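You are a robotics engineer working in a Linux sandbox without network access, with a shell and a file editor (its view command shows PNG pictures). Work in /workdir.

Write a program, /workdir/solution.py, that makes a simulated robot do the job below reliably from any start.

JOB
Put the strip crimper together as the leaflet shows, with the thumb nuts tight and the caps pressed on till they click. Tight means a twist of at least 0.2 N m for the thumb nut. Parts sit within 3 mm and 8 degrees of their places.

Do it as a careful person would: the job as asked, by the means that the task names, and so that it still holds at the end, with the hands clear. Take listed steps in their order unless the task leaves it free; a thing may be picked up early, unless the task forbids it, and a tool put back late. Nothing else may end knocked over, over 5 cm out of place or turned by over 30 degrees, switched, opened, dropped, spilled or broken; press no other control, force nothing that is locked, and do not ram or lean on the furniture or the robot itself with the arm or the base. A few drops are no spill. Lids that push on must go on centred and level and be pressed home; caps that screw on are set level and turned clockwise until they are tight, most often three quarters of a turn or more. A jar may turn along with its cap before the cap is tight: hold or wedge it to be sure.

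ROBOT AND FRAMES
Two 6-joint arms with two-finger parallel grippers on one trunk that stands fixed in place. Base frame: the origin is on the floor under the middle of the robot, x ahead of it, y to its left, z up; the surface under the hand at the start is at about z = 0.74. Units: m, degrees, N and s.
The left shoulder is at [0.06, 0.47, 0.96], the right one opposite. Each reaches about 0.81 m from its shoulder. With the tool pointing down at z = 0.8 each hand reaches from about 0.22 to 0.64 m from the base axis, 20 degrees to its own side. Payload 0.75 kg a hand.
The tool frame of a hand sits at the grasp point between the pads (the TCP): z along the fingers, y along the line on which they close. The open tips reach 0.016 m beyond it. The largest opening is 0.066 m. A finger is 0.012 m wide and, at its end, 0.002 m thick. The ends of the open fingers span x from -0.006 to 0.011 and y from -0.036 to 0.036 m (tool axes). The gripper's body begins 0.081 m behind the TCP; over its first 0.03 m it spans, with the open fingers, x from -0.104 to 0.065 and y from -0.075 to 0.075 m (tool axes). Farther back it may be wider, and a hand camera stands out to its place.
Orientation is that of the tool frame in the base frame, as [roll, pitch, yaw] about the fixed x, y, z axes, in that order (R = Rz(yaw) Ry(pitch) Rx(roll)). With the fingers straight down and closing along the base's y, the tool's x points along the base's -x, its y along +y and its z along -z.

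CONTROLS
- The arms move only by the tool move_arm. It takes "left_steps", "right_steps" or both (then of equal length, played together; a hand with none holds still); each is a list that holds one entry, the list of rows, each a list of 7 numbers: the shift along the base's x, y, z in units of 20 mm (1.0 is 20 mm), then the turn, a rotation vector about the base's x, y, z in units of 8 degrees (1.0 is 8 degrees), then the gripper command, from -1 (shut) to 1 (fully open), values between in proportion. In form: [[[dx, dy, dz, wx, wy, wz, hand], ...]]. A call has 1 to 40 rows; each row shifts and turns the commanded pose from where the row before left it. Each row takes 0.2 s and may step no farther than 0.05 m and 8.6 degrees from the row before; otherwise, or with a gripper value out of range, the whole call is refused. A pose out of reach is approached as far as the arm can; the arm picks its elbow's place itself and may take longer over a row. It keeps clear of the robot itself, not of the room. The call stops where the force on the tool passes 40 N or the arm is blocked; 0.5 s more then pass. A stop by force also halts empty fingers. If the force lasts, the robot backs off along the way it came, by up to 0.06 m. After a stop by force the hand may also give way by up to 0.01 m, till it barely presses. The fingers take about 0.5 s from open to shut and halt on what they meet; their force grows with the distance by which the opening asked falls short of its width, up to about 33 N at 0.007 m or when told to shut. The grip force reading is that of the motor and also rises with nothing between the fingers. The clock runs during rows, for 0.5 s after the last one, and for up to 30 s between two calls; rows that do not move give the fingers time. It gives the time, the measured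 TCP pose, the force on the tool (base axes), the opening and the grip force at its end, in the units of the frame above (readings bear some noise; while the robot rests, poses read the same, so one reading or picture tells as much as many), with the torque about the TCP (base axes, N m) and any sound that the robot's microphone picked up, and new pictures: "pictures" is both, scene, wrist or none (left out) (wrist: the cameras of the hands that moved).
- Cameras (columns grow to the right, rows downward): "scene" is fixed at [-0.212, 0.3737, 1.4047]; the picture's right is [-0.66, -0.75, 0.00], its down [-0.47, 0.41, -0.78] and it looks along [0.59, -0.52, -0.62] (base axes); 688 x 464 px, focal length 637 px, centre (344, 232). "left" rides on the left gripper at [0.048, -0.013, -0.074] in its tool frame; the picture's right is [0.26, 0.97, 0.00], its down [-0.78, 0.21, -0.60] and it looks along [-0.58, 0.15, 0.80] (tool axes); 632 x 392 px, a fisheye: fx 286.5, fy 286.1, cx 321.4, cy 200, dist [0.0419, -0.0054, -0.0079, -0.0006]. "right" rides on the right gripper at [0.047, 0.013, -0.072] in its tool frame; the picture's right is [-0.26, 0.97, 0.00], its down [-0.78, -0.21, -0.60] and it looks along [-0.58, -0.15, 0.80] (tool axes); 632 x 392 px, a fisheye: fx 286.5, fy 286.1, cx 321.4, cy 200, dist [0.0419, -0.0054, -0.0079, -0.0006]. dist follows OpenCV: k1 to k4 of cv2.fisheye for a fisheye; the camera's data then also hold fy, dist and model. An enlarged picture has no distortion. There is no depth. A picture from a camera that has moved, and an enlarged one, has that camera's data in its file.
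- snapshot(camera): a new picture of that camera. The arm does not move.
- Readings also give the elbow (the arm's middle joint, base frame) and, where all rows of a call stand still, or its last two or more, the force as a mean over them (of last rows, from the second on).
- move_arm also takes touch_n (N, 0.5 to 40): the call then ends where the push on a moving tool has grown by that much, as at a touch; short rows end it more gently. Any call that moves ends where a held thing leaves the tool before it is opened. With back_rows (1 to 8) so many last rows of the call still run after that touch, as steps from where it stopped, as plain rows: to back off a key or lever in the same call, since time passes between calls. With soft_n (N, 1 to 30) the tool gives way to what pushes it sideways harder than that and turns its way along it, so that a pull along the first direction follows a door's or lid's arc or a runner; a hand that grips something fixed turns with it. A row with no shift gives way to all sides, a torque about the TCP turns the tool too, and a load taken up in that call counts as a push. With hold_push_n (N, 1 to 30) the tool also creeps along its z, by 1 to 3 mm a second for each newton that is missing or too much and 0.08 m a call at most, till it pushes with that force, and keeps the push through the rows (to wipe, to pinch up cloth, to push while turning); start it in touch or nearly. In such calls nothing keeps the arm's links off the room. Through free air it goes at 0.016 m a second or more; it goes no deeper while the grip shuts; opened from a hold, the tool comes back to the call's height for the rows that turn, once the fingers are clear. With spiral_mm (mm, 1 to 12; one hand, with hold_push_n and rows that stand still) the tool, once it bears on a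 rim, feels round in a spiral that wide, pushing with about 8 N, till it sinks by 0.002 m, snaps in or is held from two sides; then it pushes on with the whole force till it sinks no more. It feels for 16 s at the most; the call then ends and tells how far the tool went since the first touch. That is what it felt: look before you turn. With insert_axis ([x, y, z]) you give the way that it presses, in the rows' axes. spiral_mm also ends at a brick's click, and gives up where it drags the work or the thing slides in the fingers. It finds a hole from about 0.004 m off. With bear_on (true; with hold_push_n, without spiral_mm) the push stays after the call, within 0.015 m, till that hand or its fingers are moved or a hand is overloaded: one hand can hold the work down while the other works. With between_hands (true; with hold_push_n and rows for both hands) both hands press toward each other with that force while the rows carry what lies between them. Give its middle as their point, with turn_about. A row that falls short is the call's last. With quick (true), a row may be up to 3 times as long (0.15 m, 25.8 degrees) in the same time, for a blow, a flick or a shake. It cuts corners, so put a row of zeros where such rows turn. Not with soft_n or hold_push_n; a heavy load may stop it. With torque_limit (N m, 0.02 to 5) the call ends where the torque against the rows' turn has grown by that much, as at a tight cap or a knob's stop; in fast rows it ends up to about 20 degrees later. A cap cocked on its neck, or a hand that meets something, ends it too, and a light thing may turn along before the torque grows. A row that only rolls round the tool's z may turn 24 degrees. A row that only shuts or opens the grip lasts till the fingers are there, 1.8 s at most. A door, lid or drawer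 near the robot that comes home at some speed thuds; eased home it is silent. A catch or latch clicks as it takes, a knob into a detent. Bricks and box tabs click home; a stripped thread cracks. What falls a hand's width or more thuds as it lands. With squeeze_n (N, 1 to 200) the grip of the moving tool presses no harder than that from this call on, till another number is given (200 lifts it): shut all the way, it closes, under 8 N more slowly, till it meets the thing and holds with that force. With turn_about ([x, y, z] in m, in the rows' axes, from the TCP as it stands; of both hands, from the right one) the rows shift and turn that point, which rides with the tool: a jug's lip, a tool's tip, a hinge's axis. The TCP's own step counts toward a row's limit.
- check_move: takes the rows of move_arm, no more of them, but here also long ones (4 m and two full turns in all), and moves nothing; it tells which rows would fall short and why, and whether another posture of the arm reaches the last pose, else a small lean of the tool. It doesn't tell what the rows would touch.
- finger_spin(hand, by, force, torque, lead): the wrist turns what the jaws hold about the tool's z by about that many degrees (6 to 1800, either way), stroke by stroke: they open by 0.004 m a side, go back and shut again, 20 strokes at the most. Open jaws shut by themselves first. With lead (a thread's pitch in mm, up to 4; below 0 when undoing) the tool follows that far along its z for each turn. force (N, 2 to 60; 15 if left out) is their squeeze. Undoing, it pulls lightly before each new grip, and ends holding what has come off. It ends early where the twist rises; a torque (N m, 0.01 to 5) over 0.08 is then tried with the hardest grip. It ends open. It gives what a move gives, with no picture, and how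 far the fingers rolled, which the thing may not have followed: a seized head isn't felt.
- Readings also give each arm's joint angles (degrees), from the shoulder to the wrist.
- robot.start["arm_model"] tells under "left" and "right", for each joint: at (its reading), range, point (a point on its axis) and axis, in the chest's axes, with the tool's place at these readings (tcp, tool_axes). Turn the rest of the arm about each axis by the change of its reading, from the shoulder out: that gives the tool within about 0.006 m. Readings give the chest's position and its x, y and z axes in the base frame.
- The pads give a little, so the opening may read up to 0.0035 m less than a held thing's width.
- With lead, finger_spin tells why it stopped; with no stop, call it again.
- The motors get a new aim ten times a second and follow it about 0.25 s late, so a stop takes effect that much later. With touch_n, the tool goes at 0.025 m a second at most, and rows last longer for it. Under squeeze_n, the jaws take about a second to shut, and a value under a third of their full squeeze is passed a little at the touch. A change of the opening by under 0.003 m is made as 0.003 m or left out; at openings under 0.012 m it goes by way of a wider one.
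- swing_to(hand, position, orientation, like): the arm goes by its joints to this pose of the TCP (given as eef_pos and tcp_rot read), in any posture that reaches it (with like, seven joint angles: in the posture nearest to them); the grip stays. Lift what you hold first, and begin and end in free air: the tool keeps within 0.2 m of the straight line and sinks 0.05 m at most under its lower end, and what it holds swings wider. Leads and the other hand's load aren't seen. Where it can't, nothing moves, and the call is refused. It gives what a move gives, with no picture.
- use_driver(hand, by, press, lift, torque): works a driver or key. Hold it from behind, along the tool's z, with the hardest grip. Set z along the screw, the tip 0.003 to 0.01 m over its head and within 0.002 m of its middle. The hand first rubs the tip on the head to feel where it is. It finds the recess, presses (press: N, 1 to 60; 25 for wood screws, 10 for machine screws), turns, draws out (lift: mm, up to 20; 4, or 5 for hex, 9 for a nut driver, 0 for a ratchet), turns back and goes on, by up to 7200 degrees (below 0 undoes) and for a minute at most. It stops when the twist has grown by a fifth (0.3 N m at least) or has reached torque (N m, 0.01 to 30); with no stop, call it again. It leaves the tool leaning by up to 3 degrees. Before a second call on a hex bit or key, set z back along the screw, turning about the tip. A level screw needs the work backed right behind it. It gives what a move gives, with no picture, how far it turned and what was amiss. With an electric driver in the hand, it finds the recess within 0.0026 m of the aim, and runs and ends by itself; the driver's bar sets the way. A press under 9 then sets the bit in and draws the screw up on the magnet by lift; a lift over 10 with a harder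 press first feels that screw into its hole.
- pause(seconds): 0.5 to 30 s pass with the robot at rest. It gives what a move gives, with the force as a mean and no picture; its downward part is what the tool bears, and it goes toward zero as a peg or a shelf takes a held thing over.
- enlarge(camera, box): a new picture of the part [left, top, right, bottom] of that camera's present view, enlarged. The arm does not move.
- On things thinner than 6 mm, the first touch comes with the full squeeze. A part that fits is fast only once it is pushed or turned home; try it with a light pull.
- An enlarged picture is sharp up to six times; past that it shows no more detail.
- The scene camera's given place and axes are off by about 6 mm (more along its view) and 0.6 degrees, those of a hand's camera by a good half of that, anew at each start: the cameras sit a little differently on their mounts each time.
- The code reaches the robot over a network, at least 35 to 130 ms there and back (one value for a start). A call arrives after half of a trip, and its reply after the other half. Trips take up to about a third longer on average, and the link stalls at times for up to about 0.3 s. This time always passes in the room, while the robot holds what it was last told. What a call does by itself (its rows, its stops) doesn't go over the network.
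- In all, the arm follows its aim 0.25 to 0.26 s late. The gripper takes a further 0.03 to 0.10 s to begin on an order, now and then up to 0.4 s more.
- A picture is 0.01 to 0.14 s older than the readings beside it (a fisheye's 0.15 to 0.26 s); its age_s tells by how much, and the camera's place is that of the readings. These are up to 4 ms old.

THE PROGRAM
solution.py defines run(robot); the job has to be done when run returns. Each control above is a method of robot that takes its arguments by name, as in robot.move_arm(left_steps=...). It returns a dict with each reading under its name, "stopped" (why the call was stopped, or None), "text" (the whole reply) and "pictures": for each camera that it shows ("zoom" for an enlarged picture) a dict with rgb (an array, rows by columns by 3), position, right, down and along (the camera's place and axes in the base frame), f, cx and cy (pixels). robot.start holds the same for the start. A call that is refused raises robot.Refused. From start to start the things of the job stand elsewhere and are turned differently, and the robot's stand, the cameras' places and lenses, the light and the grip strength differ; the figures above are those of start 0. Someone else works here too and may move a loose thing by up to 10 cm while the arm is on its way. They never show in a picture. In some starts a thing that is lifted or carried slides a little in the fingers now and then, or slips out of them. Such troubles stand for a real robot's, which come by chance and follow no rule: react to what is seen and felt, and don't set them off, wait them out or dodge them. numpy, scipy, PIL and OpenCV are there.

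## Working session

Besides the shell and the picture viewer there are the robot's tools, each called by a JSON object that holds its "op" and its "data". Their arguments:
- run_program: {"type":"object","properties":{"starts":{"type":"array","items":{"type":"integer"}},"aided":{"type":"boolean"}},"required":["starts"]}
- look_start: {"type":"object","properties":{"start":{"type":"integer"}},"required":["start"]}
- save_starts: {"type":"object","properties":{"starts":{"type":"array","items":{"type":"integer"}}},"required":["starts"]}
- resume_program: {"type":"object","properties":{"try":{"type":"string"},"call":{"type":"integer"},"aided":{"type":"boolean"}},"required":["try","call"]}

Start 0 reads:
clock: 0.0
left_eef_pos: [0.3353, 0.1101, 0.9957]
left_tcp_rot: [179.2, -0.5, 179.8]
left_ft_force: [-0.1, 0.0, -0.3]
left_moment: [-0.03, 0.0, -0.01]
left_opening: 0.0659
left_grasp_force: 0.0
left_joint angles: [52.6, 19.8, 0.0, 75.4, 0.0, 85.8, 52.4]
left_elbow: [0.156, 0.345, 1.2219]
right_eef_pos: [0.3139, -0.1605, 1.0563]
right_tcp_rot: [-179.4, -0.6, -179.8]
right_ft_force: [0.3, 0.5, -0.9]
right_moment: [-0.01, -0.02, 0.02]
right_opening: 0.0659
right_grasp_force: 0.0
right_joint angles: [50.6, 8.6, 0.0, 79.9, 0.1, 92.4, 50.3]
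right_elbow: [0.1259, -0.39, 1.248]
chest position: [-0.0001, -0.0002, 0.96]
chest axes: [[1.0, 0.0, 0.0], [0.0, 1.0, 0.0], [0.0, 0.0, 1.0]]
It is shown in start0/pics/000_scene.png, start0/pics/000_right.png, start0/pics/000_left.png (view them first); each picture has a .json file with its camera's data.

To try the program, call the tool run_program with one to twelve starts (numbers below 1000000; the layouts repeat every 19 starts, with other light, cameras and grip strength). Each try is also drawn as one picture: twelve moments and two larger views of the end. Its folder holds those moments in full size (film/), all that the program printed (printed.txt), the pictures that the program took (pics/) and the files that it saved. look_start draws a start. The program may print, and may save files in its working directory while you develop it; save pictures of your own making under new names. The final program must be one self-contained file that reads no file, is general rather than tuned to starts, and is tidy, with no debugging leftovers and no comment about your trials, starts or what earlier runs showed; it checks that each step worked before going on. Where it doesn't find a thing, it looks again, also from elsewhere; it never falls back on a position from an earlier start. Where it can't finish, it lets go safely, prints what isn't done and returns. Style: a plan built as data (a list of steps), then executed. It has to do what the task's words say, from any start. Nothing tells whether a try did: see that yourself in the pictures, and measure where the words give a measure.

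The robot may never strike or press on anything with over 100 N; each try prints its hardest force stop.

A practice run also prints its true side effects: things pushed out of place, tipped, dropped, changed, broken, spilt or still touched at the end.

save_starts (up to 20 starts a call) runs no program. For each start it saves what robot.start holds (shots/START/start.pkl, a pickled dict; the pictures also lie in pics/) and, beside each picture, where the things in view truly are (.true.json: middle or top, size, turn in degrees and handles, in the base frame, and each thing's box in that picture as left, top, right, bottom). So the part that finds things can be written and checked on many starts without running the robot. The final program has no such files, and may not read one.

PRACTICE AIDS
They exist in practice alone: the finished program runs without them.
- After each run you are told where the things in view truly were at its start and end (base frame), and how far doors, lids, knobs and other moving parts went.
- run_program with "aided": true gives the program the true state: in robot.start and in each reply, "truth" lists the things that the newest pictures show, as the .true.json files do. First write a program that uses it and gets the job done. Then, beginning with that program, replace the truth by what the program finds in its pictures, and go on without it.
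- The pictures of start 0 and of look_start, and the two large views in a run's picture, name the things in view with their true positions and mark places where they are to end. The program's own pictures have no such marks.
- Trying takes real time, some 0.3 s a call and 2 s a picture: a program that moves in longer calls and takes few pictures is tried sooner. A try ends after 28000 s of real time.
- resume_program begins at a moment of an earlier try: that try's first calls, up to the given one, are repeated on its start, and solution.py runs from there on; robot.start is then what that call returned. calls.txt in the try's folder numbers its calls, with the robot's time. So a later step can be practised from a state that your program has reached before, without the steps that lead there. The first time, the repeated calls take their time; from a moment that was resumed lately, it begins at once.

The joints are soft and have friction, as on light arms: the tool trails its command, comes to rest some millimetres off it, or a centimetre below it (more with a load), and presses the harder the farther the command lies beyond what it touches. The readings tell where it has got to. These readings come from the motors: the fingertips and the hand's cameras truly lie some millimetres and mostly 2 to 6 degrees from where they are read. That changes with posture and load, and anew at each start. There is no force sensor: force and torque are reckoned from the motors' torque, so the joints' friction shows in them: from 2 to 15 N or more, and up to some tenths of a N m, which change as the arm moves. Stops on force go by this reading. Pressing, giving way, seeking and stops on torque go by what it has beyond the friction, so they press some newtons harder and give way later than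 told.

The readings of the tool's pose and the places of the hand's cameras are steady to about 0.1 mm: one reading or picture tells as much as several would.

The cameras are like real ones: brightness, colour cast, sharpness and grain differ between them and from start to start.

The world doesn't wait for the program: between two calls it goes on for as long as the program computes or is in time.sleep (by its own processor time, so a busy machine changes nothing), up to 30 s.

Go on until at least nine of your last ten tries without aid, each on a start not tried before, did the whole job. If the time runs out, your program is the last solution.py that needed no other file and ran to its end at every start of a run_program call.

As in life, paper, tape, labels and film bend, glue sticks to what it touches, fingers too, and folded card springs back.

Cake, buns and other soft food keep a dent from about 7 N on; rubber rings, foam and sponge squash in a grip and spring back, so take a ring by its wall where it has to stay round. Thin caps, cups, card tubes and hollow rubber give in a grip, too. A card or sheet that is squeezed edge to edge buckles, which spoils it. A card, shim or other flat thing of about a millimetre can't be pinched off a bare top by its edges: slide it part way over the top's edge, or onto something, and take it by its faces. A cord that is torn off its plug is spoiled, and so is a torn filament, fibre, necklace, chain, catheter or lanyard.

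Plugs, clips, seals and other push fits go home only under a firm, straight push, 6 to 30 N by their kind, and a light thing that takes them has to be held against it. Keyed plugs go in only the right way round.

```bash
cd /workdir; ls -laR . | head -50; cat start0/pics/*.json; nproc; free -g; python3 -c "import cv2, scipy, numpy, sys; print(cv2.__version__, scipy.__version__, numpy.__version__, sys.version)"; pip list 2>/dev/null
```

```text
.:
total 16
drwxr-xr-x  4 agent agent 4096 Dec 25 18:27 .
drwxr-xr-x 22 root  root  4096 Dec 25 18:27 ..
drwxr-xr-x  2 agent agent 4096 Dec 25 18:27 pics
drwxr-xr-x  3 agent agent 4096 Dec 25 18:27 start0

./pics:
total 8
drwxr-xr-x 2 agent agent 4096 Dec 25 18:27 .
drwxr-xr-x 4 agent agent 4096 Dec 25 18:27 ..

./start0:
total 12
drwxr-xr-x 3 agent agent 4096 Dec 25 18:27 .
drwxr-xr-x 4 agent agent 4096 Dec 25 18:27 ..
drwxr-xr-x 2 agent agent 4096 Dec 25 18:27 pics

./start0/pics:
total 1060
drwxr-xr-x 2 agent agent   4096 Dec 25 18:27 .
drwxr-xr-x 3 agent agent   4096 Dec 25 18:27 ..
-rw-r--r-- 1 agent agent    275 Jan  1  1970 000_left.json
-rw-r--r-- 1 agent agent 278601 Jan  1  1970 000_left.png
-rw-r--r-- 1 agent agent    279 Jan  1  1970 000_right.json
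-rw-r--r-- 1 agent agent 342565 Jan  1  1970 000_right.png
-rw-r--r-- 1 agent agent    198 Jan  1  1970 000_scene.json
-rw-r--r-- 1 agent agent 436539 Jan  1  1970 000_scene.png
{"position": [0.2867, 0.0973, 1.0694], "right": [-0.254, 0.9671, 0.0166], "down": [0.7824, 0.1953, 0.5915], "along": [0.5687, 0.1632, -0.8062], "f": 286.5, "cx": 321.4, "cy": 200.0, "fy": 286.1, "dist": [0.0419, -0.0054, -0.0079, -0.0006], "model": "fisheye", "age_s": 0.223}{"position": [0.2674, -0.1479, 1.1281], "right": [0.2509, 0.9679, -0.0125], "down": [0.7841, -0.1957, 0.5889], "along": [0.5676, -0.1575, -0.8081], "f": 286.5, "cx": 321.4, "cy": 200.0, "fy": 286.1, "dist": [0.0419, -0.0054, -0.0079, -0.0006], "model": "fisheye", "age_s": 0.173}{"position": [-0.212, 0.3737, 1.4047], "right": [-0.6591, -0.7521, 0.0], "down": [-0.4665, 0.4088, -0.7844], "along": [0.5899, -0.517, -0.6202], "f": 637.4, "cx": 344.0, "cy": 232.0, "age_s": 0.019}2
               total        used        free      shared  buff/cache   available
Mem:               3           0           3           0           0           3
Swap:              0           0           0
4.12.0 1.16.1 2.3.5 3.13.15 (main, Aug  5 2026, 12:25:43) [GCC 15.3.0]
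```

View /workdir/start0/pics/000_scene.png

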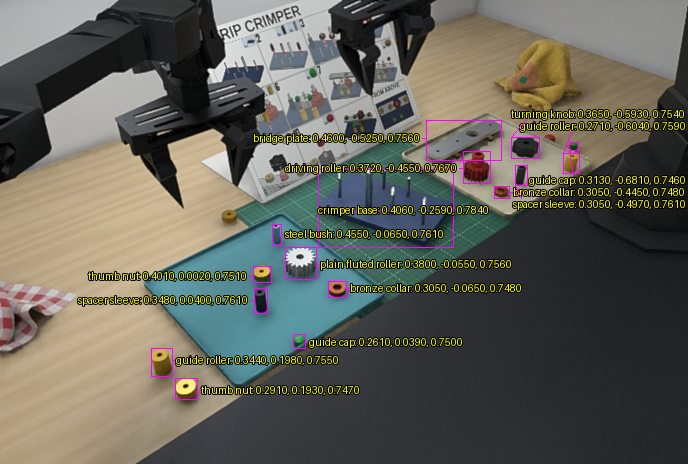

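View /workdir/start0/pics/000_right.png

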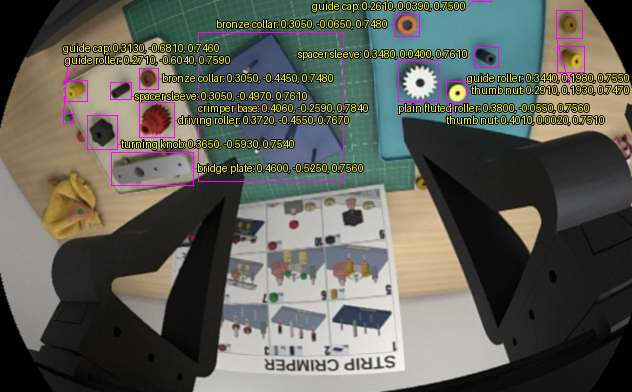

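View /workdir/start0/pics/000_left.png

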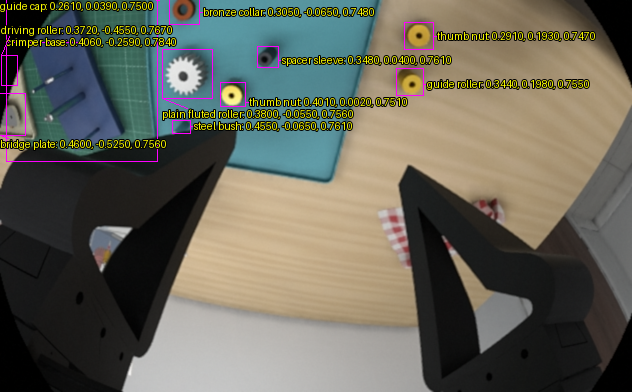

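{"op": "save_starts", "data": {"starts": [0,1,2,3,4,5,6,7,8,9,10,11,12,13,14,15,16,17,18]}}

```text
shots/0: start.pkl, pics/000_scene.true.json, pics/000_right.true.json, pics/000_left.true.json
shots/1: start.pkl, pics/000_scene.true.json, pics/000_right.true.json, pics/000_left.true.json
shots/2: start.pkl, pics/000_scene.true.json, pics/000_right.true.json, pics/000_left.true.json
shots/3: start.pkl, pics/000_scene.true.json, pics/000_right.true.json, pics/000_left.true.json
shots/4: start.pkl, pics/000_scene.true.json, pics/000_right.true.json, pics/000_left.true.json
shots/5: start.pkl, pics/000_scene.true.json, pics/000_right.true.json, pics/000_left.true.json
shots/6: start.pkl, pics/000_scene.true.json, pics/000_right.true.json, pics/000_left.true.json
shots/7: start.pkl, pics/000_scene.true.json, pics/000_right.true.json, pics/000_left.true.json
shots/8: start.pkl, pics/000_scene.true.json, pics/000_right.true.json, pics/000_left.true.json
shots/9: start.pkl, pics/000_scene.true.json, pics/000_right.true.json, pics/000_left.true.json
shots/10: start.pkl, pics/000_scene.true.json, pics/000_right.true.json, pics/000_left.true.json
shots/11: start.pkl, pics/000_scene.true.json, pics/000_right.true.json, pics/000_left.true.json
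shots/12: start.pkl, pics/000_scene.true.json, pics/000_right.true.json, pics/000_left.true.json
shots/13: start.pkl, pics/000_scene.true.json, pics/000_right.true.json, pics/000_left.true.json
shots/14: start.pkl, pics/000_scene.true.json, pics/000_right.true.json, pics/000_left.true.json
shots/15: start.pkl, pics/000_scene.true.json, pics/000_right.true.json, pics/000_left.true.json
shots/16: start.pkl, pics/000_scene.true.json, pics/000_right.true.json, pics/000_left.true.json
shots/17: start.pkl, pics/000_scene.true.json, pics/000_right.true.json, pics/000_left.true.json
shots/18: start.pkl, pics/000_scene.true.json, pics/000_right.true.json, pics/000_left.true.json
```

```bash
cd /workdir; cat > solution.py <<'E'
def run(robot):
    print(robot.start.keys())
    for k,v in robot.start.items():
        if k!='pictures': print(k, v)
    r=robot.enlarge(camera='scene', box=[200,0,440,210])
    print(r['text'])
    print({k:v for k,v in r['pictures']['zoom'].items() if k!='rgb'}, r['pictures']['zoom']['rgb'].shape)
    r=robot.enlarge(camera='right', box=[190,180,410,380])
    print({k:v for k,v in r['pictures']['zoom'].items() if k!='rgb'}, r['pictures']['zoom']['rgb'].shape)
    r=robot.enlarge(camera='right', box=[190,10,370,190])
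    r=robot.enlarge(camera='scene', box=[310,160,460,260])
E
```

```text
(no output)
```

{"op": "run_program", "data": {"starts": [0], "aided": true}}

```text
start 0: the program ran to its end; ended at 0 s after 4 calls; force stops 0; side effects: none; picture: runs/002_start0/film.png
truly, at the start (base frame, m): crimper base middle [0.406, -0.259, 0.784], turned 20.0 degrees; steel bush middle [0.455, -0.065, 0.761], turned -90.0 degrees; bronze collar middle [0.305, -0.065, 0.748], turned -90.0 degrees; spacer sleeve middle [0.348, 0.04, 0.761], turned -151.0 degrees; guide roller middle [0.344, 0.198, 0.755], turned 31.0 degrees; bronze collar middle [0.305, -0.445, 0.748], turned -90.0 degrees; spacer sleeve middle [0.305, -0.497, 0.761], turned -90.0 degrees; guide roller middle [0.271, -0.604, 0.759], turned -167.0 degrees; plain fluted roller middle [0.38, -0.055, 0.756], turned -90.0 degrees; driving roller middle [0.372, -0.455, 0.767], turned -90.0 degrees; bridge plate middle [0.46, -0.525, 0.756], turned -90.0 degrees; turning knob middle [0.365, -0.593, 0.754], turned -17.0 degrees; guide cap middle [0.261, 0.039, 0.75], turned -29.0 degrees; guide cap middle [0.313, -0.681, 0.746], turned 174.0 degrees; thumb nut middle [0.291, 0.193, 0.747], turned 144.0 degrees; thumb nut middle [0.401, 0.002, 0.751], turned -63.0 degrees
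truly, at the end (base frame, m): crimper base middle [0.406, -0.259, 0.784], turned 20.0 degrees; steel bush middle [0.455, -0.065, 0.761], turned -90.0 degrees; bronze collar middle [0.305, -0.065, 0.748], turned -90.0 degrees; spacer sleeve middle [0.348, 0.04, 0.761], turned -151.0 degrees; guide roller middle [0.344, 0.198, 0.755], turned 31.0 degrees; bronze collar middle [0.305, -0.445, 0.748], turned -90.0 degrees; spacer sleeve middle [0.305, -0.497, 0.761], turned -90.0 degrees; guide roller middle [0.271, -0.604, 0.759], turned -167.0 degrees; plain fluted roller middle [0.38, -0.055, 0.756], turned -90.0 degrees; driving roller middle [0.372, -0.455, 0.767], turned -90.0 degrees; bridge plate middle [0.46, -0.525, 0.756], turned -90.0 degrees; turning knob middle [0.365, -0.593, 0.754], turned -17.0 degrees; guide cap middle [0.261, 0.039, 0.75], turned -29.0 degrees; guide cap middle [0.313, -0.681, 0.746], turned 174.0 degrees; thumb nut middle [0.291, 0.193, 0.747], turned 144.0 degrees; thumb nut middle [0.401, 0.002, 0.751], turned -63.0 degrees
.016, 0.013], 'yaw': -29.0, 'tilt': 0, 'foot_top_z': [0.744, 0.757]}, {'name': 'guide cap', 'centre': [0.313, -0.681, 0.746], 'size': [0.016, 0.016, 0.013], 'yaw': 174.0, 'tilt': 0, 'foot_top_z': [0.74, 0.753]}, {'name': 'thumb nut', 'centre': [0.291, 0.193, 0.747], 'size': [0.026, 0.026, 0.014], 'yaw': 144.0, 'tilt': 0, 'foot_top_z': [0.74, 0.754]}, {'name': 'thumb nut', 'centre': [0.401, 0.002, 0.751], 'size': [0.026, 0.026, 0.014], 'yaw': -63.0, 'tilt': 0, 'foot_top_z': [0.744, 0.758]}]
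arm_model {'left': {'at': [52.6, 19.77, 0.0, 75.37, -0.02, 85.82, 52.37], 'range': [[-175.0, 175.0], [-104.0, 70.0], [0.0, 0.0], [2.0, 178.0], [-175.0, 175.0], [-105.0, 126.0], [-175.0, 175.0]], 'point': [[0.06, 0.47, -0.0481], [0.06, 0.47, 0.0], [0.06, 0.47, 0.0], [0.1557, 0.3449, 0.2622], [0.2766, 0.1866, 0.2443], [0.3371, 0.1075, 0.2353], [0.3361, 0.1089, 0.1306]], 'axis': [[0.0, 0.0, -1.0], [0.7944, 0.6073, 0.0], [0.0, 0.0, 0.0], [0.7944, 0.6073, 0.0], [-0.6049, 0.7912, 0.0896], [0.7945, 0.6073, 0.0004], [0.0098, -0.0136, 0.9999]], 'slides': [False, False, False, False, False, False, False], 'tcp': [0.3352, 0.1102, 0.0356], 'tool_axes': [[-1.0, 0.0032, 0.0091], [0.0033, 0.9999, 0.0135], [-0.009, 0.0136, -0.9999]]}, 'right': {'at': [50.58, 8.56, 0.0, 79.89, 0.15, 92.43, 50.31], 'range': [[-175.0, 175.0], [-104.0, 70.0], [0.0, 0.0], [2.0, 178.0], [-175.0, 175.0], [-105.0, 126.0], [-175.0, 175.0]], 'point': [[0.06, -0.47, -0.048], [0.06, -0.47, 0.0], [0.06, -0.47, 0.0], [0.1257, -0.39, 0.2878], [0.2527, -0.2356, 0.2932], [0.3162, -0.1584, 0.2959], [0.3149, -0.1594, 0.1912]], 'axis': [[0.0, 0.0, 1.0], [-0.7725, 0.635, 0.0], [0.0, 0.0, 0.0], [-0.7725, 0.635, 0.0], [0.6348, 0.7722, 0.0271], [-0.7725, 0.635, 0.0026], [-0.0118, -0.0102, -0.9999]], 'slides': [False, False, False, False, False, False, False], 'tcp': [0.3139, -0.1604, 0.0962], 'tool_axes': [[-0.9999, -0.0038, 0.011], [-0.004, 0.9999, -0.0102], [-0.011, -0.0102, -0.9999]]}}
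2.21 times; it has an f, cx and cy of its own
{'position': array([-0.212 ,  0.3737,  1.4047]), 'right': array([-0.6591, -0.7521,  0.    ]), 'down': array([-0.4665,  0.4088, -0.7844]), 'along': array([ 0.5899, -0.517 , -0.6202]), 'f': 1408.4, 'cx': 397.0, 'cy': 512.6, 'age_s': 0.035} (464, 688, 3)
{'position': array([ 0.2674, -0.1479,  1.1281]), 'right': array([ 0.251 ,  0.9679, -0.0125]), 'down': array([ 0.7841, -0.1957,  0.5889]), 'along': array([ 0.5676, -0.1575, -0.8081]), 'f': 682.4, 'cx': 384.0, 'cy': 77.9, 'age_s': 0.189} (632, 632, 3)
```

```bash
cd /workdir; ls -R runs | head -50; cat runs/002_start0/calls.txt; head -c 5000 runs/002_start0/printed.txt; echo; cat shots/0/pics/000_scene.true.json
```

```text
runs:
002_start0

runs/002_start0:
calls.txt
film
film.png
pics
printed.txt
solution.py

runs/002_start0/film:
00_0s.png
01_0s.png
02_0s.png
03_0s.png
04_0s.png
05_0s.png
06_0s.png
07_0s.png
08_0s.png
09_0s.png
10_0s.png
11_0s.png

runs/002_start0/pics:
000_left.json
000_left.png
000_right.json
000_right.png
000_scene.json
000_scene.png
001_zoom.json
001_zoom.png
002_zoom.json
002_zoom.png
003_zoom.json
003_zoom.png
004_zoom.json
004_zoom.png
1 0.1 s enlarge
2 0.1 s enlarge
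3 0.3 s enlarge
4 0.4 s enlarge
dict_keys(['stopped', 'text', 'clock', 'left_eef_pos', 'left_tcp_rot', 'left_ft_force', 'left_moment', 'left_opening', 'left_grasp_force', 'left_joint angles', 'left_elbow', 'right_eef_pos', 'right_tcp_rot', 'right_ft_force', 'right_moment', 'right_opening', 'right_grasp_force', 'right_joint angles', 'right_elbow', 'chest position', 'chest axes', 'truth', 'pictures', 'arm_model'])
stopped None
text clock: 0.0
left_eef_pos: [0.3353, 0.1101, 0.9957]
left_tcp_rot: [179.2, -0.5, 179.8]
left_ft_force: [-0.1, 0.0, -0.3]
left_moment: [-0.03, 0.0, -0.01]
left_opening: 0.0659
left_grasp_force: 0.0
left_joint angles: [52.6, 19.8, 0.0, 75.4, 0.0, 85.8, 52.4]
left_elbow: [0.156, 0.345, 1.2219]
right_eef_pos: [0.3139, -0.1605, 1.0563]
right_tcp_rot: [-179.4, -0.6, -179.8]
right_ft_force: [0.3, 0.5, -0.9]
right_moment: [-0.01, -0.02, 0.02]
right_opening: 0.0659
right_grasp_force: 0.0
right_joint angles: [50.6, 8.6, 0.0, 79.9, 0.1, 92.4, 50.3]
right_elbow: [0.1259, -0.39, 1.248]
chest position: [-0.0001, -0.0002, 0.96]
chest axes: [[1.0, 0.0, 0.0], [0.0, 1.0, 0.0], [0.0, 0.0, 1.0]]
clock 0.0
left_eef_pos [0.3353, 0.1101, 0.9957]
left_tcp_rot [179.2, -0.5, 179.8]
left_ft_force [-0.1, 0.0, -0.3]
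left_moment [-0.03, 0.0, -0.01]
left_opening 0.0659
left_grasp_force 0.0
left_joint angles [52.6, 19.8, 0.0, 75.4, 0.0, 85.8, 52.4]
left_elbow [0.156, 0.345, 1.2219]
right_eef_pos [0.3139, -0.1605, 1.0563]
right_tcp_rot [-179.4, -0.6, -179.8]
right_ft_force [0.3, 0.5, -0.9]
right_moment [-0.01, -0.02, 0.02]
right_opening 0.0659
right_grasp_force 0.0
right_joint angles [50.6, 8.6, 0.0, 79.9, 0.1, 92.4, 50.3]
right_elbow [0.1259, -0.39, 1.248]
chest position [-0.0001, -0.0002, 0.96]
chest axes [[1.0, 0.0, 0.0], [0.0, 1.0, 0.0], [0.0, 0.0, 1.0]]
truth [{'name': 'crimper base', 'centre': [0.406, -0.259, 0.784], 'size': [0.2, 0.12, 0.089], 'yaw': 20.0, 'tilt': 0, 'foot_top_z': [0.74, 0.829]}, {'name': 'steel bush', 'centre': [0.455, -0.065, 0.761], 'size': [0.012, 0.012, 0.034], 'yaw': -90.0, 'tilt': 0, 'foot_top_z': [0.744, 0.778]}, {'name': 'bronze collar', 'centre': [0.305, -0.065, 0.748], 'size': [0.026, 0.026, 0.009], 'yaw': -90.0, 'tilt': 0, 'foot_top_z': [0.744, 0.753]}, {'name': 'spacer sleeve', 'centre': [0.348, 0.04, 0.761], 'size': [0.016, 0.016, 0.034], 'yaw': -151.0, 'tilt': 0, 'foot_top_z': [0.744, 0.778]}, {'name': 'guide roller', 'centre': [0.344, 0.198, 0.755], 'size': [0.022, 0.022, 0.03], 'yaw': 31.0, 'tilt': 0, 'foot_top_z': [0.74, 0.77]}, {'name': 'bronze collar', 'centre': [0.305, -0.445, 0.748], 'size': [0.026, 0.026, 0.009], 'yaw': -90.0, 'tilt': 0, 'foot_top_z': [0.744, 0.753]}, {'name': 'spacer sleeve', 'centre': [0.305, -0.497, 0.761], 'size': [0.016, 0.016, 0.034], 'yaw': -90.0, 'tilt': 0, 'foot_top_z': [0.744, 0.778]}, {'name': 'guide roller', 'centre': [0.271, -0.604, 0.759], 'size': [0.022, 0.022, 0.03], 'yaw': -167.0, 'tilt': 0, 'foot_top_z': [0.744, 0.774]}, {'name': 'plain fluted roller', 'centre': [0.38, -0.055, 0.756], 'size': [0.046, 0.046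, 0.024], 'yaw': -90.0, 'tilt': 0, 'foot_top_z': [0.744, 0.768]}, {'name': 'driving roller', 'centre': [0.372, -0.455, 0.767], 'size': [0.046, 0.046, 0.047], 'yaw': -90.0, 'tilt': 0, 'foot_top_z': [0.744, 0.791]}, {'name': 'bridge plate', 'centre': [0.46, -0.525, 0.756], 'size': [0.19, 0.04, 0.007], 'yaw': -90.0, 'tilt': 0, 'foot_top_z': [0.753, 0.76]}, {'name': 'turning knob', 'centre': [0.365, -0.593, 0.754], 'size': [0.05, 0.05, 0.02], 'yaw': -17.0, 'tilt': 0, 'foot_top_z': [0.744, 0.764]}, {'name': 'guide cap', 'centre': [0.261, 0.039, 0.75], 'size': [0.016, 0.016, 0.013], 'yaw': -29.0, 'tilt': 0, 'foot_top_z': [0.744, 0.757]}, {'name': 'guide cap', 'centre': [0.313, -0.681, 0.746], 'size': [0.016, 0.016, 0.013], 'yaw': 174.0, 'tilt': 0, 'foot_top_z': [0.74, 0.753]}, {'name': 'thumb nut', 'centre': [0.291, 0.193, 0.747], 'size': [0.026, 0.026, 0.014], 'yaw': 144.0, 'tilt': 0, 'foot_top_z': [0.74, 0.754]}, {'name': 'thumb nut', 'centre': [0.401, 0.002, 0.751], 'size': [0.026, 0.026, 0.014], 'yaw': -63.0, 'tilt': 0, 'foot_top_z': [0.744, 0.758]}]
arm_model {'left': {'at': [52.6, 19.77, 0.0, 75.37, -0.02, 85.82, 52.37], 'range': [[-175.0, 175.0], [-104.0, 70.0], [0.0, 0.0], [2.0, 178.0], [-175.0, 175.0], [-105.0, 126.0], [-175.0, 175.0]], 'point': [[0.06, 0.47, -0.0481], [0.06, 0.47, 0.0], [0.06, 0.47, 0.0], [0.1557, 0.3449, 0.2622], [0.2766, 0.1866, 0.2443], [0.3371, 0.1075, 0.2353], [0.3361, 0.1089, 0.1306]], 'axis': [[0.0, 0.0, -1.0], [0.7944, 0.6073, 0.0], [0.0, 0.0, 0.0], [0.7944, 0.6073, 0.0], [-0.6049, 0.7912, 0.0896], [0.7945, 0.6073, 0.0004], [0.0098, -0.0136, 0.9999]], 'slides': [False, False, False, False, False, False, False], 'tcp': [0.3352, 0.1102, 0.0356], 'tool_axes': [[-1.0, 0.0032, 0.0091], [0.0033, 0.9999, 0.0135], [-0.009, 0.0136, -0.9999]]}, 'right':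 {'at': [50.58, 8.56, 0.0, 79.89, 0.15, 92.43, 50.31], 'range': [[-175.0, 175.0], [-104.0, 70.0], [0.0, 0.0], [2.0, 178.0], [-175.0, 175.0], [-105.0, 126.0], [-175.0, 175.0]], 'point': [[0.06, -0.47,
{"time_s": 0.0, "things": [{"name": "crimper base", "centre": [0.406, -0.259, 0.784], "size": [0.2, 0.12, 0.089], "yaw": 20.0, "tilt": 0, "foot_top_z": [0.74, 0.829], "box": [318, 169, 453, 247]}, {"name": "steel bush", "centre": [0.455, -0.065, 0.761], "size": [0.012, 0.012, 0.034], "yaw": -90.0, "tilt": 0, "foot_top_z": [0.744, 0.778], "box": [272, 224, 281, 245]}, {"name": "bronze collar", "centre": [0.305, -0.065, 0.748], "size": [0.026, 0.026, 0.009], "yaw": -90.0, "tilt": 0, "foot_top_z": [0.744, 0.753], "box": [328, 281, 346, 297]}, {"name": "spacer sleeve", "centre": [0.348, 0.04, 0.761], "size": [0.016, 0.016, 0.034], "yaw": -151.0, "tilt": 0, "foot_top_z": [0.744, 0.778], "box": [254, 288, 267, 313]}, {"name": "guide roller", "centre": [0.344, 0.198, 0.755], "size": [0.022, 0.022, 0.03], "yaw": 31.0, "tilt": 0, "foot_top_z": [0.74, 0.77], "box": [151, 348, 172, 376]}, {"name": "bronze collar", "centre": [0.305, -0.445, 0.748], "size": [0.026, 0.026, 0.009], "yaw": -90.0, "tilt": 0, "foot_top_z": [0.744, 0.753], "box": [494, 186, 509, 198]}, {"name": "spacer sleeve", "centre": [0.305, -0.497, 0.761], "size": [0.016, 0.016, 0.034], "yaw": -90.0, "tilt": 0, "foot_top_z": [0.744, 0.778], "box": [515, 165, 527, 185]}, {"name": "guide roller", "centre": [0.271, -0.604, 0.759], "size": [0.022, 0.022, 0.03], "yaw": -167.0, "tilt": 0, "foot_top_z": [0.744, 0.774], "box": [563, 153, 579, 173]}, {"name": "plain fluted roller", "centre": [0.38, -0.055, 0.756], "size": [0.046, 0.046, 0.024], "yaw": -90.0, "tilt": 0, "foot_top_z": [0.744, 0.768], "box": [285, 247, 316, 279]}, {"name":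 "driving roller", "centre": [0.372, -0.455, 0.767], "size": [0.046, 0.046, 0.047], "yaw": -90.0, "tilt": 0, "foot_top_z": [0.744, 0.791], "box": [463, 151, 490, 183]}, {"name": "bridge plate", "centre": [0.46, -0.525, 0.756], "size": [0.19, 0.04, 0.007], "yaw": -90.0, "tilt": 0, "foot_top_z": [0.753, 0.76], "box": [426, 120, 501, 160]}, {"name": "turning knob", "centre": [0.365, -0.593, 0.754], "size": [0.05, 0.05, 0.02], "yaw": -17.0, "tilt": 0, "foot_top_z": [0.744, 0.764], "box": [511, 137, 539, 158]}, {"name": "guide cap", "centre": [0.261, 0.039, 0.75], "size": [0.016, 0.016, 0.013], "yaw": -29.0, "tilt": 0, "foot_top_z": [0.744, 0.757], "box": [293, 334, 305, 348]}, {"name": "guide cap", "centre": [0.313, -0.681, 0.746], "size": [0.016, 0.016, 0.013], "yaw": 174.0, "tilt": 0, "foot_top_z": [0.74, 0.753], "box": [569, 142, 578, 150]}, {"name": "thumb nut", "centre": [0.291, 0.193, 0.747], "size": [0.026, 0.026, 0.014], "yaw": 144.0, "tilt": 0, "foot_top_z": [0.74, 0.754], "box": [175, 378, 197, 399]}, {"name": "thumb nut", "centre": [0.401, 0.002, 0.751], "size": [0.026, 0.026, 0.014], "yaw": -63.0, "tilt": 0, "foot_top_z": [0.744, 0.758], "box": [253, 266, 271, 282]}]}
```

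View /workdir/runs/002_start0/pics/001_zoom.png

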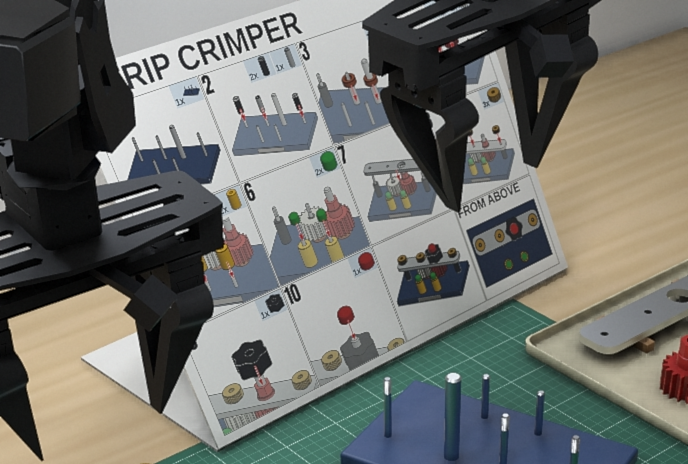

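View /workdir/runs/002_start0/pics/002_zoom.png

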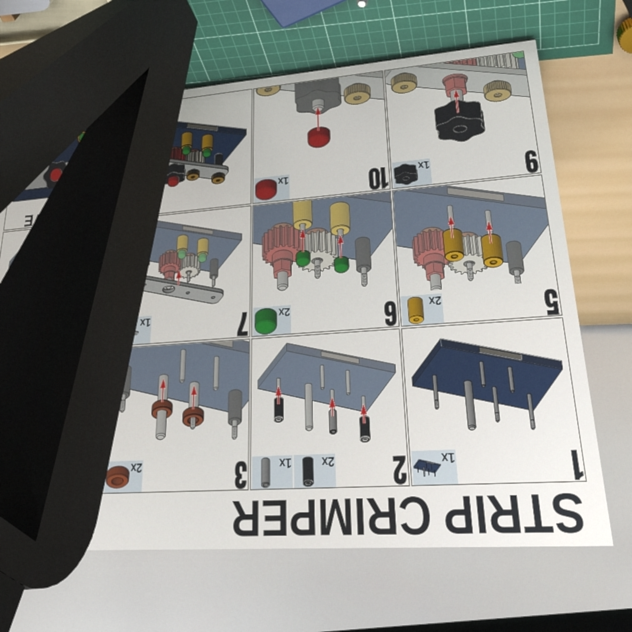

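View /workdir/runs/002_start0/pics/003_zoom.png

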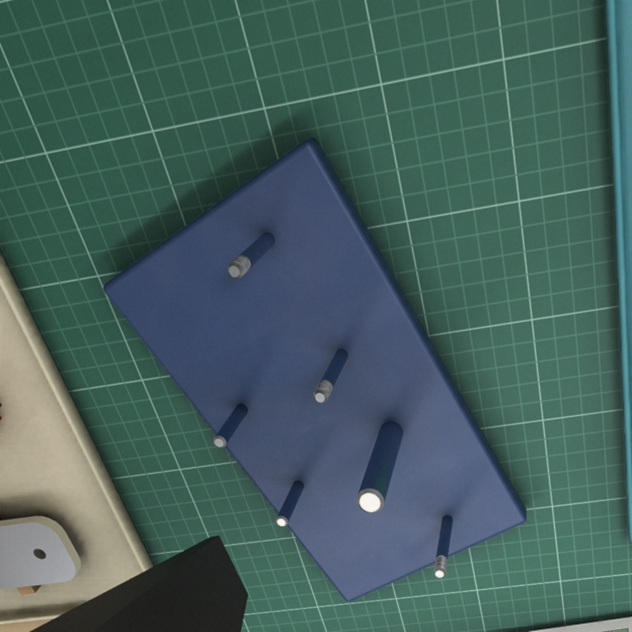

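View /workdir/runs/002_start0/pics/004_zoom.png

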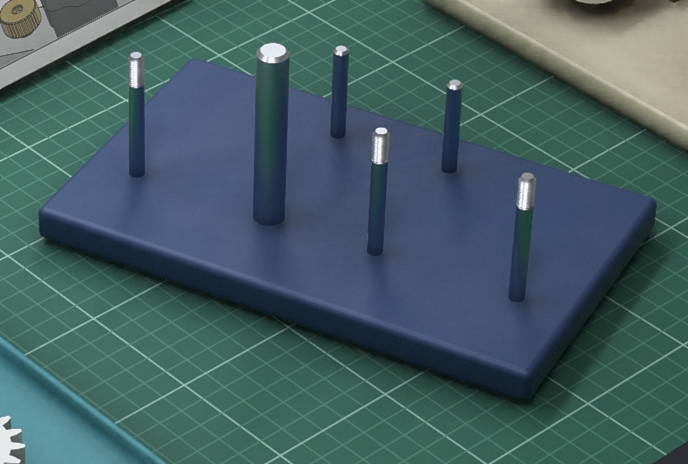

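View /workdir/runs/002_start0/film.png

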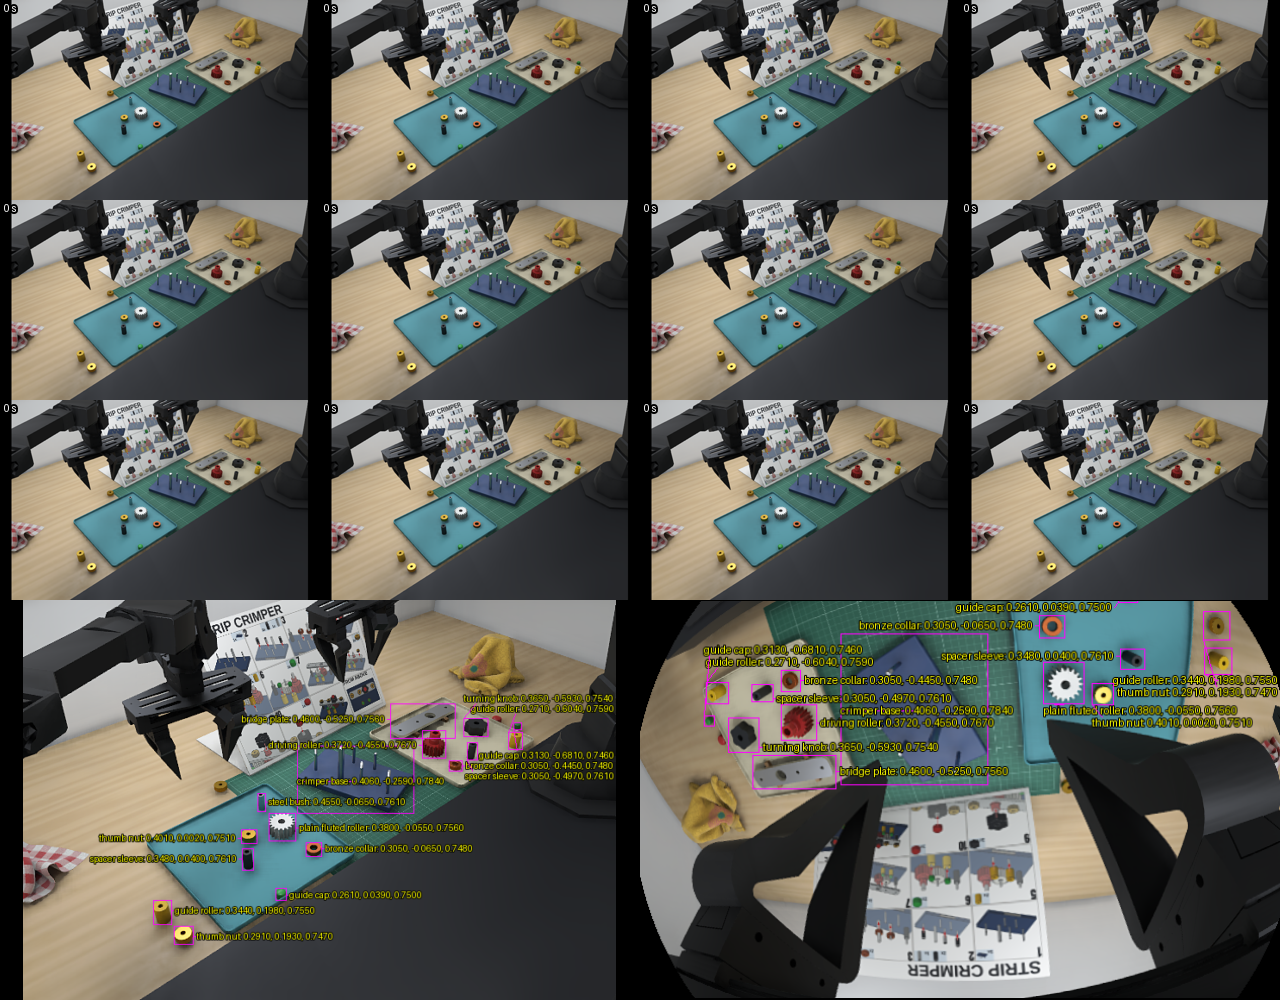

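```bash
cd /workdir; cat > solution.py <<'E'
import numpy as np
def run(robot):
    r=robot.move_arm(left_steps=[[[0,2,0,0,0,0,1]]*10], right_steps=[[[0,-1.5,0.3,0,0,0,1]]*10], pictures='both')
    print(r['text'])
    for b in ([200,0,320,90],[280,0,400,90],[215,50,335,140],[310,30,430,120],[235,120,355,210],[320,80,440,170]):
        r=robot.enlarge(camera='scene', box=b)
    r=robot.enlarge(camera='scene', box=[400,100,600,220])
    r=robot.enlarge(camera='scene', box=[130,200,400,400])
    r=robot.move_arm(right_steps=[[[0,1.2,-0.3,0,-0.4,0,1]]*10], pictures='both')
    print(r['text'])
    r=robot.enlarge(camera='right', box=[150,20,450,260])
E
python3 - <<'E'
import json,glob,pickle
for s in range(19):
    d=pickle.load(open(f'/workdir/shots/{s}/start.pkl','rb'))
    th={}
    for c in ('scene','left','right'):
        for t in json.load(open(f'/workdir/shots/{s}/pics/000_{c}.true.json'))['things']:
            th[(t['name'],tuple(t['centre']))]=t
    print(s,len(th), d['left_eef_pos'], d['right_eef_pos'], d['chest position'], d['pictures']['scene']['position'])
    for t in th.values(): print('    ',t['name'],t['centre'],t['size'],t['yaw'],t['tilt'],t['foot_top_z']) if s in (1,2,3) or t['name'] in('crimper base','bridge plate') else None
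E
```

```text
0 16 [0.3353, 0.1101, 0.9957] [0.3139, -0.1605, 1.0563] [-0.0001, -0.0002, 0.96] [-0.212   0.3737  1.4047]
     crimper base [0.406, -0.259, 0.784] [0.2, 0.12, 0.089] 20.0 0 [0.74, 0.829]
     bridge plate [0.46, -0.525, 0.756] [0.19, 0.04, 0.007] -90.0 0 [0.753, 0.76]
1 16 [0.3631, 0.2051, 0.9878] [0.3346, -0.1102, 0.9816] [0.0, 0.0, 0.96] [-0.0591  0.2544  1.6681]
     crimper base [0.381, -0.162, 0.784] [0.2, 0.12, 0.089] -135.0 0 [0.74, 0.829]
     steel bush [0.502, 0.034, 0.761] [0.012, 0.012, 0.034] -89.0 0 [0.744, 0.778]
     bronze collar [0.352, 0.032, 0.748] [0.026, 0.026, 0.009] -89.0 0 [0.744, 0.753]
     spacer sleeve [0.316, 0.199, 0.761] [0.016, 0.016, 0.034] -167.0 0 [0.744, 0.778]
     guide roller [0.311, 0.129, 0.759] [0.022, 0.022, 0.03] 145.0 0 [0.744, 0.774]
     bronze collar [0.355, -0.345, 0.748] [0.026, 0.026, 0.009] -90.0 0 [0.744, 0.753]
     spacer sleeve [0.355, -0.397, 0.761] [0.016, 0.016, 0.034] -90.0 0 [0.744, 0.778]
     guide roller [0.32, -0.526, 0.759] [0.022, 0.022, 0.03] -74.0 0 [0.744, 0.774]
     plain fluted roller [0.427, 0.043, 0.756] [0.046, 0.046, 0.024] -89.0 0 [0.744, 0.768]
     driving roller [0.422, -0.355, 0.767] [0.046, 0.046, 0.047] -90.0 0 [0.744, 0.791]
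     bridge plate [0.51, -0.425, 0.756] [0.19, 0.04, 0.007] -90.0 0 [0.753, 0.76]
     turning knob [0.414, -0.445, 0.754] [0.05, 0.05, 0.02] -48.0 0 [0.744, 0.764]
     guide cap [0.388, 0.107, 0.75] [0.016, 0.016, 0.013] 68.0 0 [0.744, 0.757]
     guide cap [0.41, -0.507, 0.75] [0.016, 0.016, 0.013] -131.0 0 [0.744, 0.757]
     thumb nut [0.385, 0.159, 0.751] [0.026, 0.026, 0.014] 11.0 0 [0.744, 0.758]
     thumb nut [0.319, 0.28, 0.747] [0.026, 0.026, 0.014] 73.0 0 [0.74, 0.754]
2 16 [0.3618, 0.2554, 0.9798] [0.2852, -0.0421, 1.0367] [0.0, 0.0001, 0.9601] [ 0.1801 -0.833   1.4079]
     crimper base [0.486, -0.12, 0.784] [0.2, 0.12, 0.089] -22.0 0 [0.74, 0.829]
     steel bush [0.566, 0.067, 0.761] [0.012, 0.012, 0.034] -84.0 0 [0.744, 0.778]
     bronze collar [0.417, 0.052, 0.748] [0.026, 0.026, 0.009] -84.0 0 [0.744, 0.753]
     spacer sleeve [0.307, 0.207, 0.757] [0.016, 0.016, 0.034] -126.0 0 [0.74, 0.774]
     guide roller [0.483, 0.249, 0.759] [0.022, 0.022, 0.03] 102.0 0 [0.744, 0.774]
     bronze collar [0.405, -0.295, 0.748] [0.026, 0.026, 0.009] -90.0 0 [0.744, 0.753]
     spacer sleeve [0.405, -0.347, 0.761] [0.016, 0.016, 0.034] -90.0 0 [0.744, 0.778]
     guide roller [0.371, -0.516, 0.755] [0.022, 0.022, 0.03] -84.0 0 [0.74, 0.77]
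     plain fluted roller [0.49, 0.069, 0.756] [0.046, 0.046, 0.024] -84.0 0 [0.744, 0.768]
     driving roller [0.472, -0.305, 0.767] [0.046, 0.046, 0.047] -90.0 0 [0.744, 0.791]
     bridge plate [0.56, -0.375, 0.756] [0.19, 0.04, 0.007] -90.0 0 [0.753, 0.76]
     turning knob [0.472, -0.385, 0.754] [0.05, 0.05, 0.02] -90.0 0 [0.744, 0.764]
     guide cap [0.463, 0.356, 0.746] [0.016, 0.016, 0.013] 178.0 0 [0.74, 0.753]
     guide cap [0.469, -0.434, 0.75] [0.016, 0.016, 0.013] 161.0 0 [0.744, 0.757]
     thumb nut [0.393, 0.244, 0.751] [0.026, 0.026, 0.014] -160.0 0 [0.744, 0.758]
     thumb nut [0.422, 0.143, 0.751] [0.026, 0.026, 0.014] 72.0 0 [0.744, 0.758]
3 16 [0.2714, 0.1005, 1.0651] [0.3962, -0.2381, 0.9917] [-0.0001, 0.0001, 0.9599] [-0.4346 -0.8348  1.7662]
     crimper base [0.435, -0.255, 0.784] [0.2, 0.12, 0.089] -56.0 0 [0.74, 0.829]
     bronze collar [0.405, -0.065, 0.748] [0.026, 0.026, 0.009] -90.0 0 [0.744, 0.753]
     spacer sleeve [0.31, 0.035, 0.757] [0.016, 0.016, 0.034] 145.0 0 [0.74, 0.774]
     guide roller [0.308, 0.079, 0.755] [0.022, 0.022, 0.03] -166.0 0 [0.74, 0.77]
     bronze collar [0.405, -0.445, 0.748] [0.026, 0.026, 0.009] -90.0 0 [0.744, 0.753]
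     spacer sleeve [0.405, -0.497, 0.761] [0.016, 0.016, 0.034] -90.0 0 [0.744, 0.778]
     guide roller [0.366, -0.596, 0.759] [0.022, 0.022, 0.03] -15.0 0 [0.744, 0.774]
     plain fluted roller [0.48, -0.055, 0.756] [0.046, 0.046, 0.024] -90.0 0 [0.744, 0.768]
     driving roller [0.472, -0.455, 0.767] [0.046, 0.046, 0.047] -90.0 0 [0.744, 0.791]
     bridge plate [0.56, -0.525, 0.756] [0.19, 0.04, 0.007] -90.0 0 [0.753, 0.76]
     turning knob [0.472, -0.535, 0.754] [0.05, 0.05, 0.02] -90.0 0 [0.744, 0.764]
     guide cap [0.321, 0.18, 0.746] [0.016, 0.016, 0.013] 46.0 0 [0.74, 0.753]
     guide cap [0.381, -0.541, 0.75] [0.016, 0.016, 0.013] -36.0 0 [0.744, 0.757]
     thumb nut [0.419, 0.106, 0.751] [0.026, 0.026, 0.014] 176.0 0 [0.744, 0.758]
     thumb nut [0.419, 0.045, 0.751] [0.026, 0.026, 0.014] -7.0 0 [0.744, 0.758]
     thumb nut [0.561, 0.165, 0.747] [0.026, 0.026, 0.014] 69.0 0 [0.74, 0.754]
4 16 [0.3333, 0.253, 1.0935] [0.3503, -0.0406, 1.0105] [0.0001, -0.0, 0.96] [-0.2218 -0.7633  1.9906]
     crimper base [0.343, -0.149, 0.784] [0.2, 0.12, 0.089] -97.0 0 [0.74, 0.829]
     bridge plate [0.46, -0.425, 0.756] [0.19, 0.04, 0.007] -90.0 0 [0.753, 0.76]
5 16 [0.2838, 0.0546, 1.0836] [0.3752, -0.1815, 0.998] [0.0001, -0.0003, 0.9598] [-0.0043 -0.9305  1.5273]
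     crimper base [0.324, -0.247, 0.784] [0.2, 0.12, 0.089] -50.0 0 [0.74, 0.829]
     bridge plate [0.451, -0.518, 0.756] [0.19, 0.04, 0.007] -89.0 0 [0.753, 0.76]
6 16 [0.3585, 0.2143, 1.0627] [0.3401, -0.0917, 0.9791] [0.0, -0.0001, 0.9602] [-0.2426  0.4536  1.4072]
     crimper base [0.375, -0.108, 0.784] [0.2, 0.12, 0.089] -77.0 0 [0.74, 0.829]
     bridge plate [0.51, -0.375, 0.756] [0.19, 0.04, 0.007] -90.0 0 [0.753, 0.76]
7 16 [0.3376, 0.1024, 1.0268] [0.3201, -0.1471, 1.0037] [0.0001, -0.0001, 0.96] [ 0.0553 -0.1467  1.8121]
     crimper base [0.381, -0.215, 0.784] [0.2, 0.12, 0.089] 157.0 0 [0.74, 0.829]
     bridge plate [0.502, -0.476, 0.756] [0.19, 0.04, 0.007] -90.0 0 [0.753, 0.76]
8 16 [0.2782, 0.0788, 1.0695] [0.3373, -0.2463, 1.0777] [-0.0001, 0.0, 0.96] [-0.1337 -0.2866  2.1514]
     crimper base [0.378, -0.286, 0.784] [0.2, 0.12, 0.089] 166.0 0 [0.74, 0.829]
     bridge plate [0.51, -0.525, 0.756] [0.19, 0.04, 0.007] -90.0 0 [0.753, 0.76]
9 16 [0.2665, 0.1117, 1.0697] [0.3074, -0.1736, 1.0657] [-0.0, -0.0, 0.9601] [ 0.1481 -0.8463  1.5849]
     crimper base [0.439, -0.228, 0.784] [0.2, 0.12, 0.089] -163.0 0 [0.74, 0.829]
     bridge plate [0.493, -0.469, 0.756] [0.19, 0.04, 0.007] -92.0 0 [0.753, 0.76]
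10 16 [0.3189, 0.1511, 1.0311] [0.32, -0.1487, 1.0214] [0.0001, -0.0001, 0.9601] [-0.1461  0.1843  1.6598]
     crimper base [0.445, -0.19, 0.784] [0.2, 0.12, 0.089] 17.0 0 [0.74, 0.829]
     bridge plate [0.52, -0.463, 0.756] [0.19, 0.04, 0.007] -90.0 0 [0.753, 0.76]
11 16 [0.3954, 0.2609, 1.0338] [0.3323, -0.1177, 0.9977] [0.0001, 0.0, 0.96] [ 0.21   -0.7754  1.5626]
     crimper base [0.422, -0.1, 0.784] [0.2, 0.12, 0.089] 64.0 0 [0.74, 0.829]
     bridge plate [0.475, -0.363, 0.756] [0.19, 0.04, 0.007] -89.0 0 [0.753, 0.76]
12 16 [0.2618, 0.1224, 1.0868] [0.4074, -0.2459, 0.9992] [-0.0, 0.0001, 0.9601] [ 0.0608 -0.9892  1.4533]
     crimper base [0.495, -0.268, 0.784] [0.2, 0.12, 0.089] 9.0 0 [0.74, 0.829]
     bridge plate [0.557, -0.515, 0.756] [0.19, 0.04, 0.007] -93.0 0 [0.753, 0.76]
13 16 [0.3482, 0.2309, 1.076] [0.3446, -0.0729, 0.999] [0.0001, -0.0001, 0.9597] [ 0.0823 -0.8607  1.5   ]
     crimper base [0.404, -0.116, 0.784] [0.2, 0.12, 0.089] 24.0 0 [0.74, 0.829]
     bridge plate [0.487, -0.367, 0.756] [0.19, 0.04, 0.007] -90.0 0 [0.753, 0.76]
14 16 [0.3081, 0.1726, 1.0643] [0.3207, -0.1479, 1.0385] [-0.0001, 0.0, 0.9601] [-0.0113  0.3221  1.6394]
     crimper base [0.375, -0.159, 0.784] [0.2, 0.12, 0.089] 21.0 0 [0.74, 0.829]
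     bridge plate [0.45, -0.412, 0.756] [0.19, 0.04, 0.007] -88.0 0 [0.753, 0.76]
15 16 [0.3435, 0.0806, 1.0252] [0.3629, -0.2064, 1.0563] [0.0002, -0.0001, 0.96] [ 0.0318 -0.9502  1.363 ]
     crimper base [0.369, -0.215, 0.784] [0.2, 0.12, 0.089] -5.0 0 [0.74, 0.829]
     bridge plate [0.497, -0.455, 0.756] [0.19, 0.04, 0.007] -88.0 0 [0.753, 0.76]
16 16 [0.3412, 0.0862, 1.0277] [0.3522, -0.2245, 1.0587] [-0.0, -0.0, 0.96] [-0.1532  0.285   1.507 ]
     crimper base [0.446, -0.309, 0.784] [0.2, 0.12, 0.089] 103.0 0 [0.74, 0.829]
     bridge plate [0.51, -0.575, 0.756] [0.19, 0.04, 0.007] -90.0 0 [0.753, 0.76]
17 16 [0.3257, 0.136, 1.0242] [0.3274, -0.1309, 1.0098] [-0.0001, -0.0, 0.9599] [ 0.0652 -0.8729  1.5119]
     crimper base [0.393, -0.213, 0.784] [0.2, 0.12, 0.089] 128.0 0 [0.74, 0.829]
     bridge plate [0.51, -0.475, 0.756] [0.19, 0.04, 0.007] -90.0 0 [0.753, 0.76]
18 16 [0.3209, 0.148, 1.057] [0.3118, -0.1659, 1.0473] [-0.0, 0.0, 0.9599] [-0.2207  0.3792  1.4237]
     crimper base [0.462, -0.208, 0.784] [0.2, 0.12, 0.089] 158.0 0 [0.74, 0.829]
     bridge plate [0.51, -0.468, 0.756] [0.19, 0.04, 0.007] -90.0 0 [0.753, 0.76]
```

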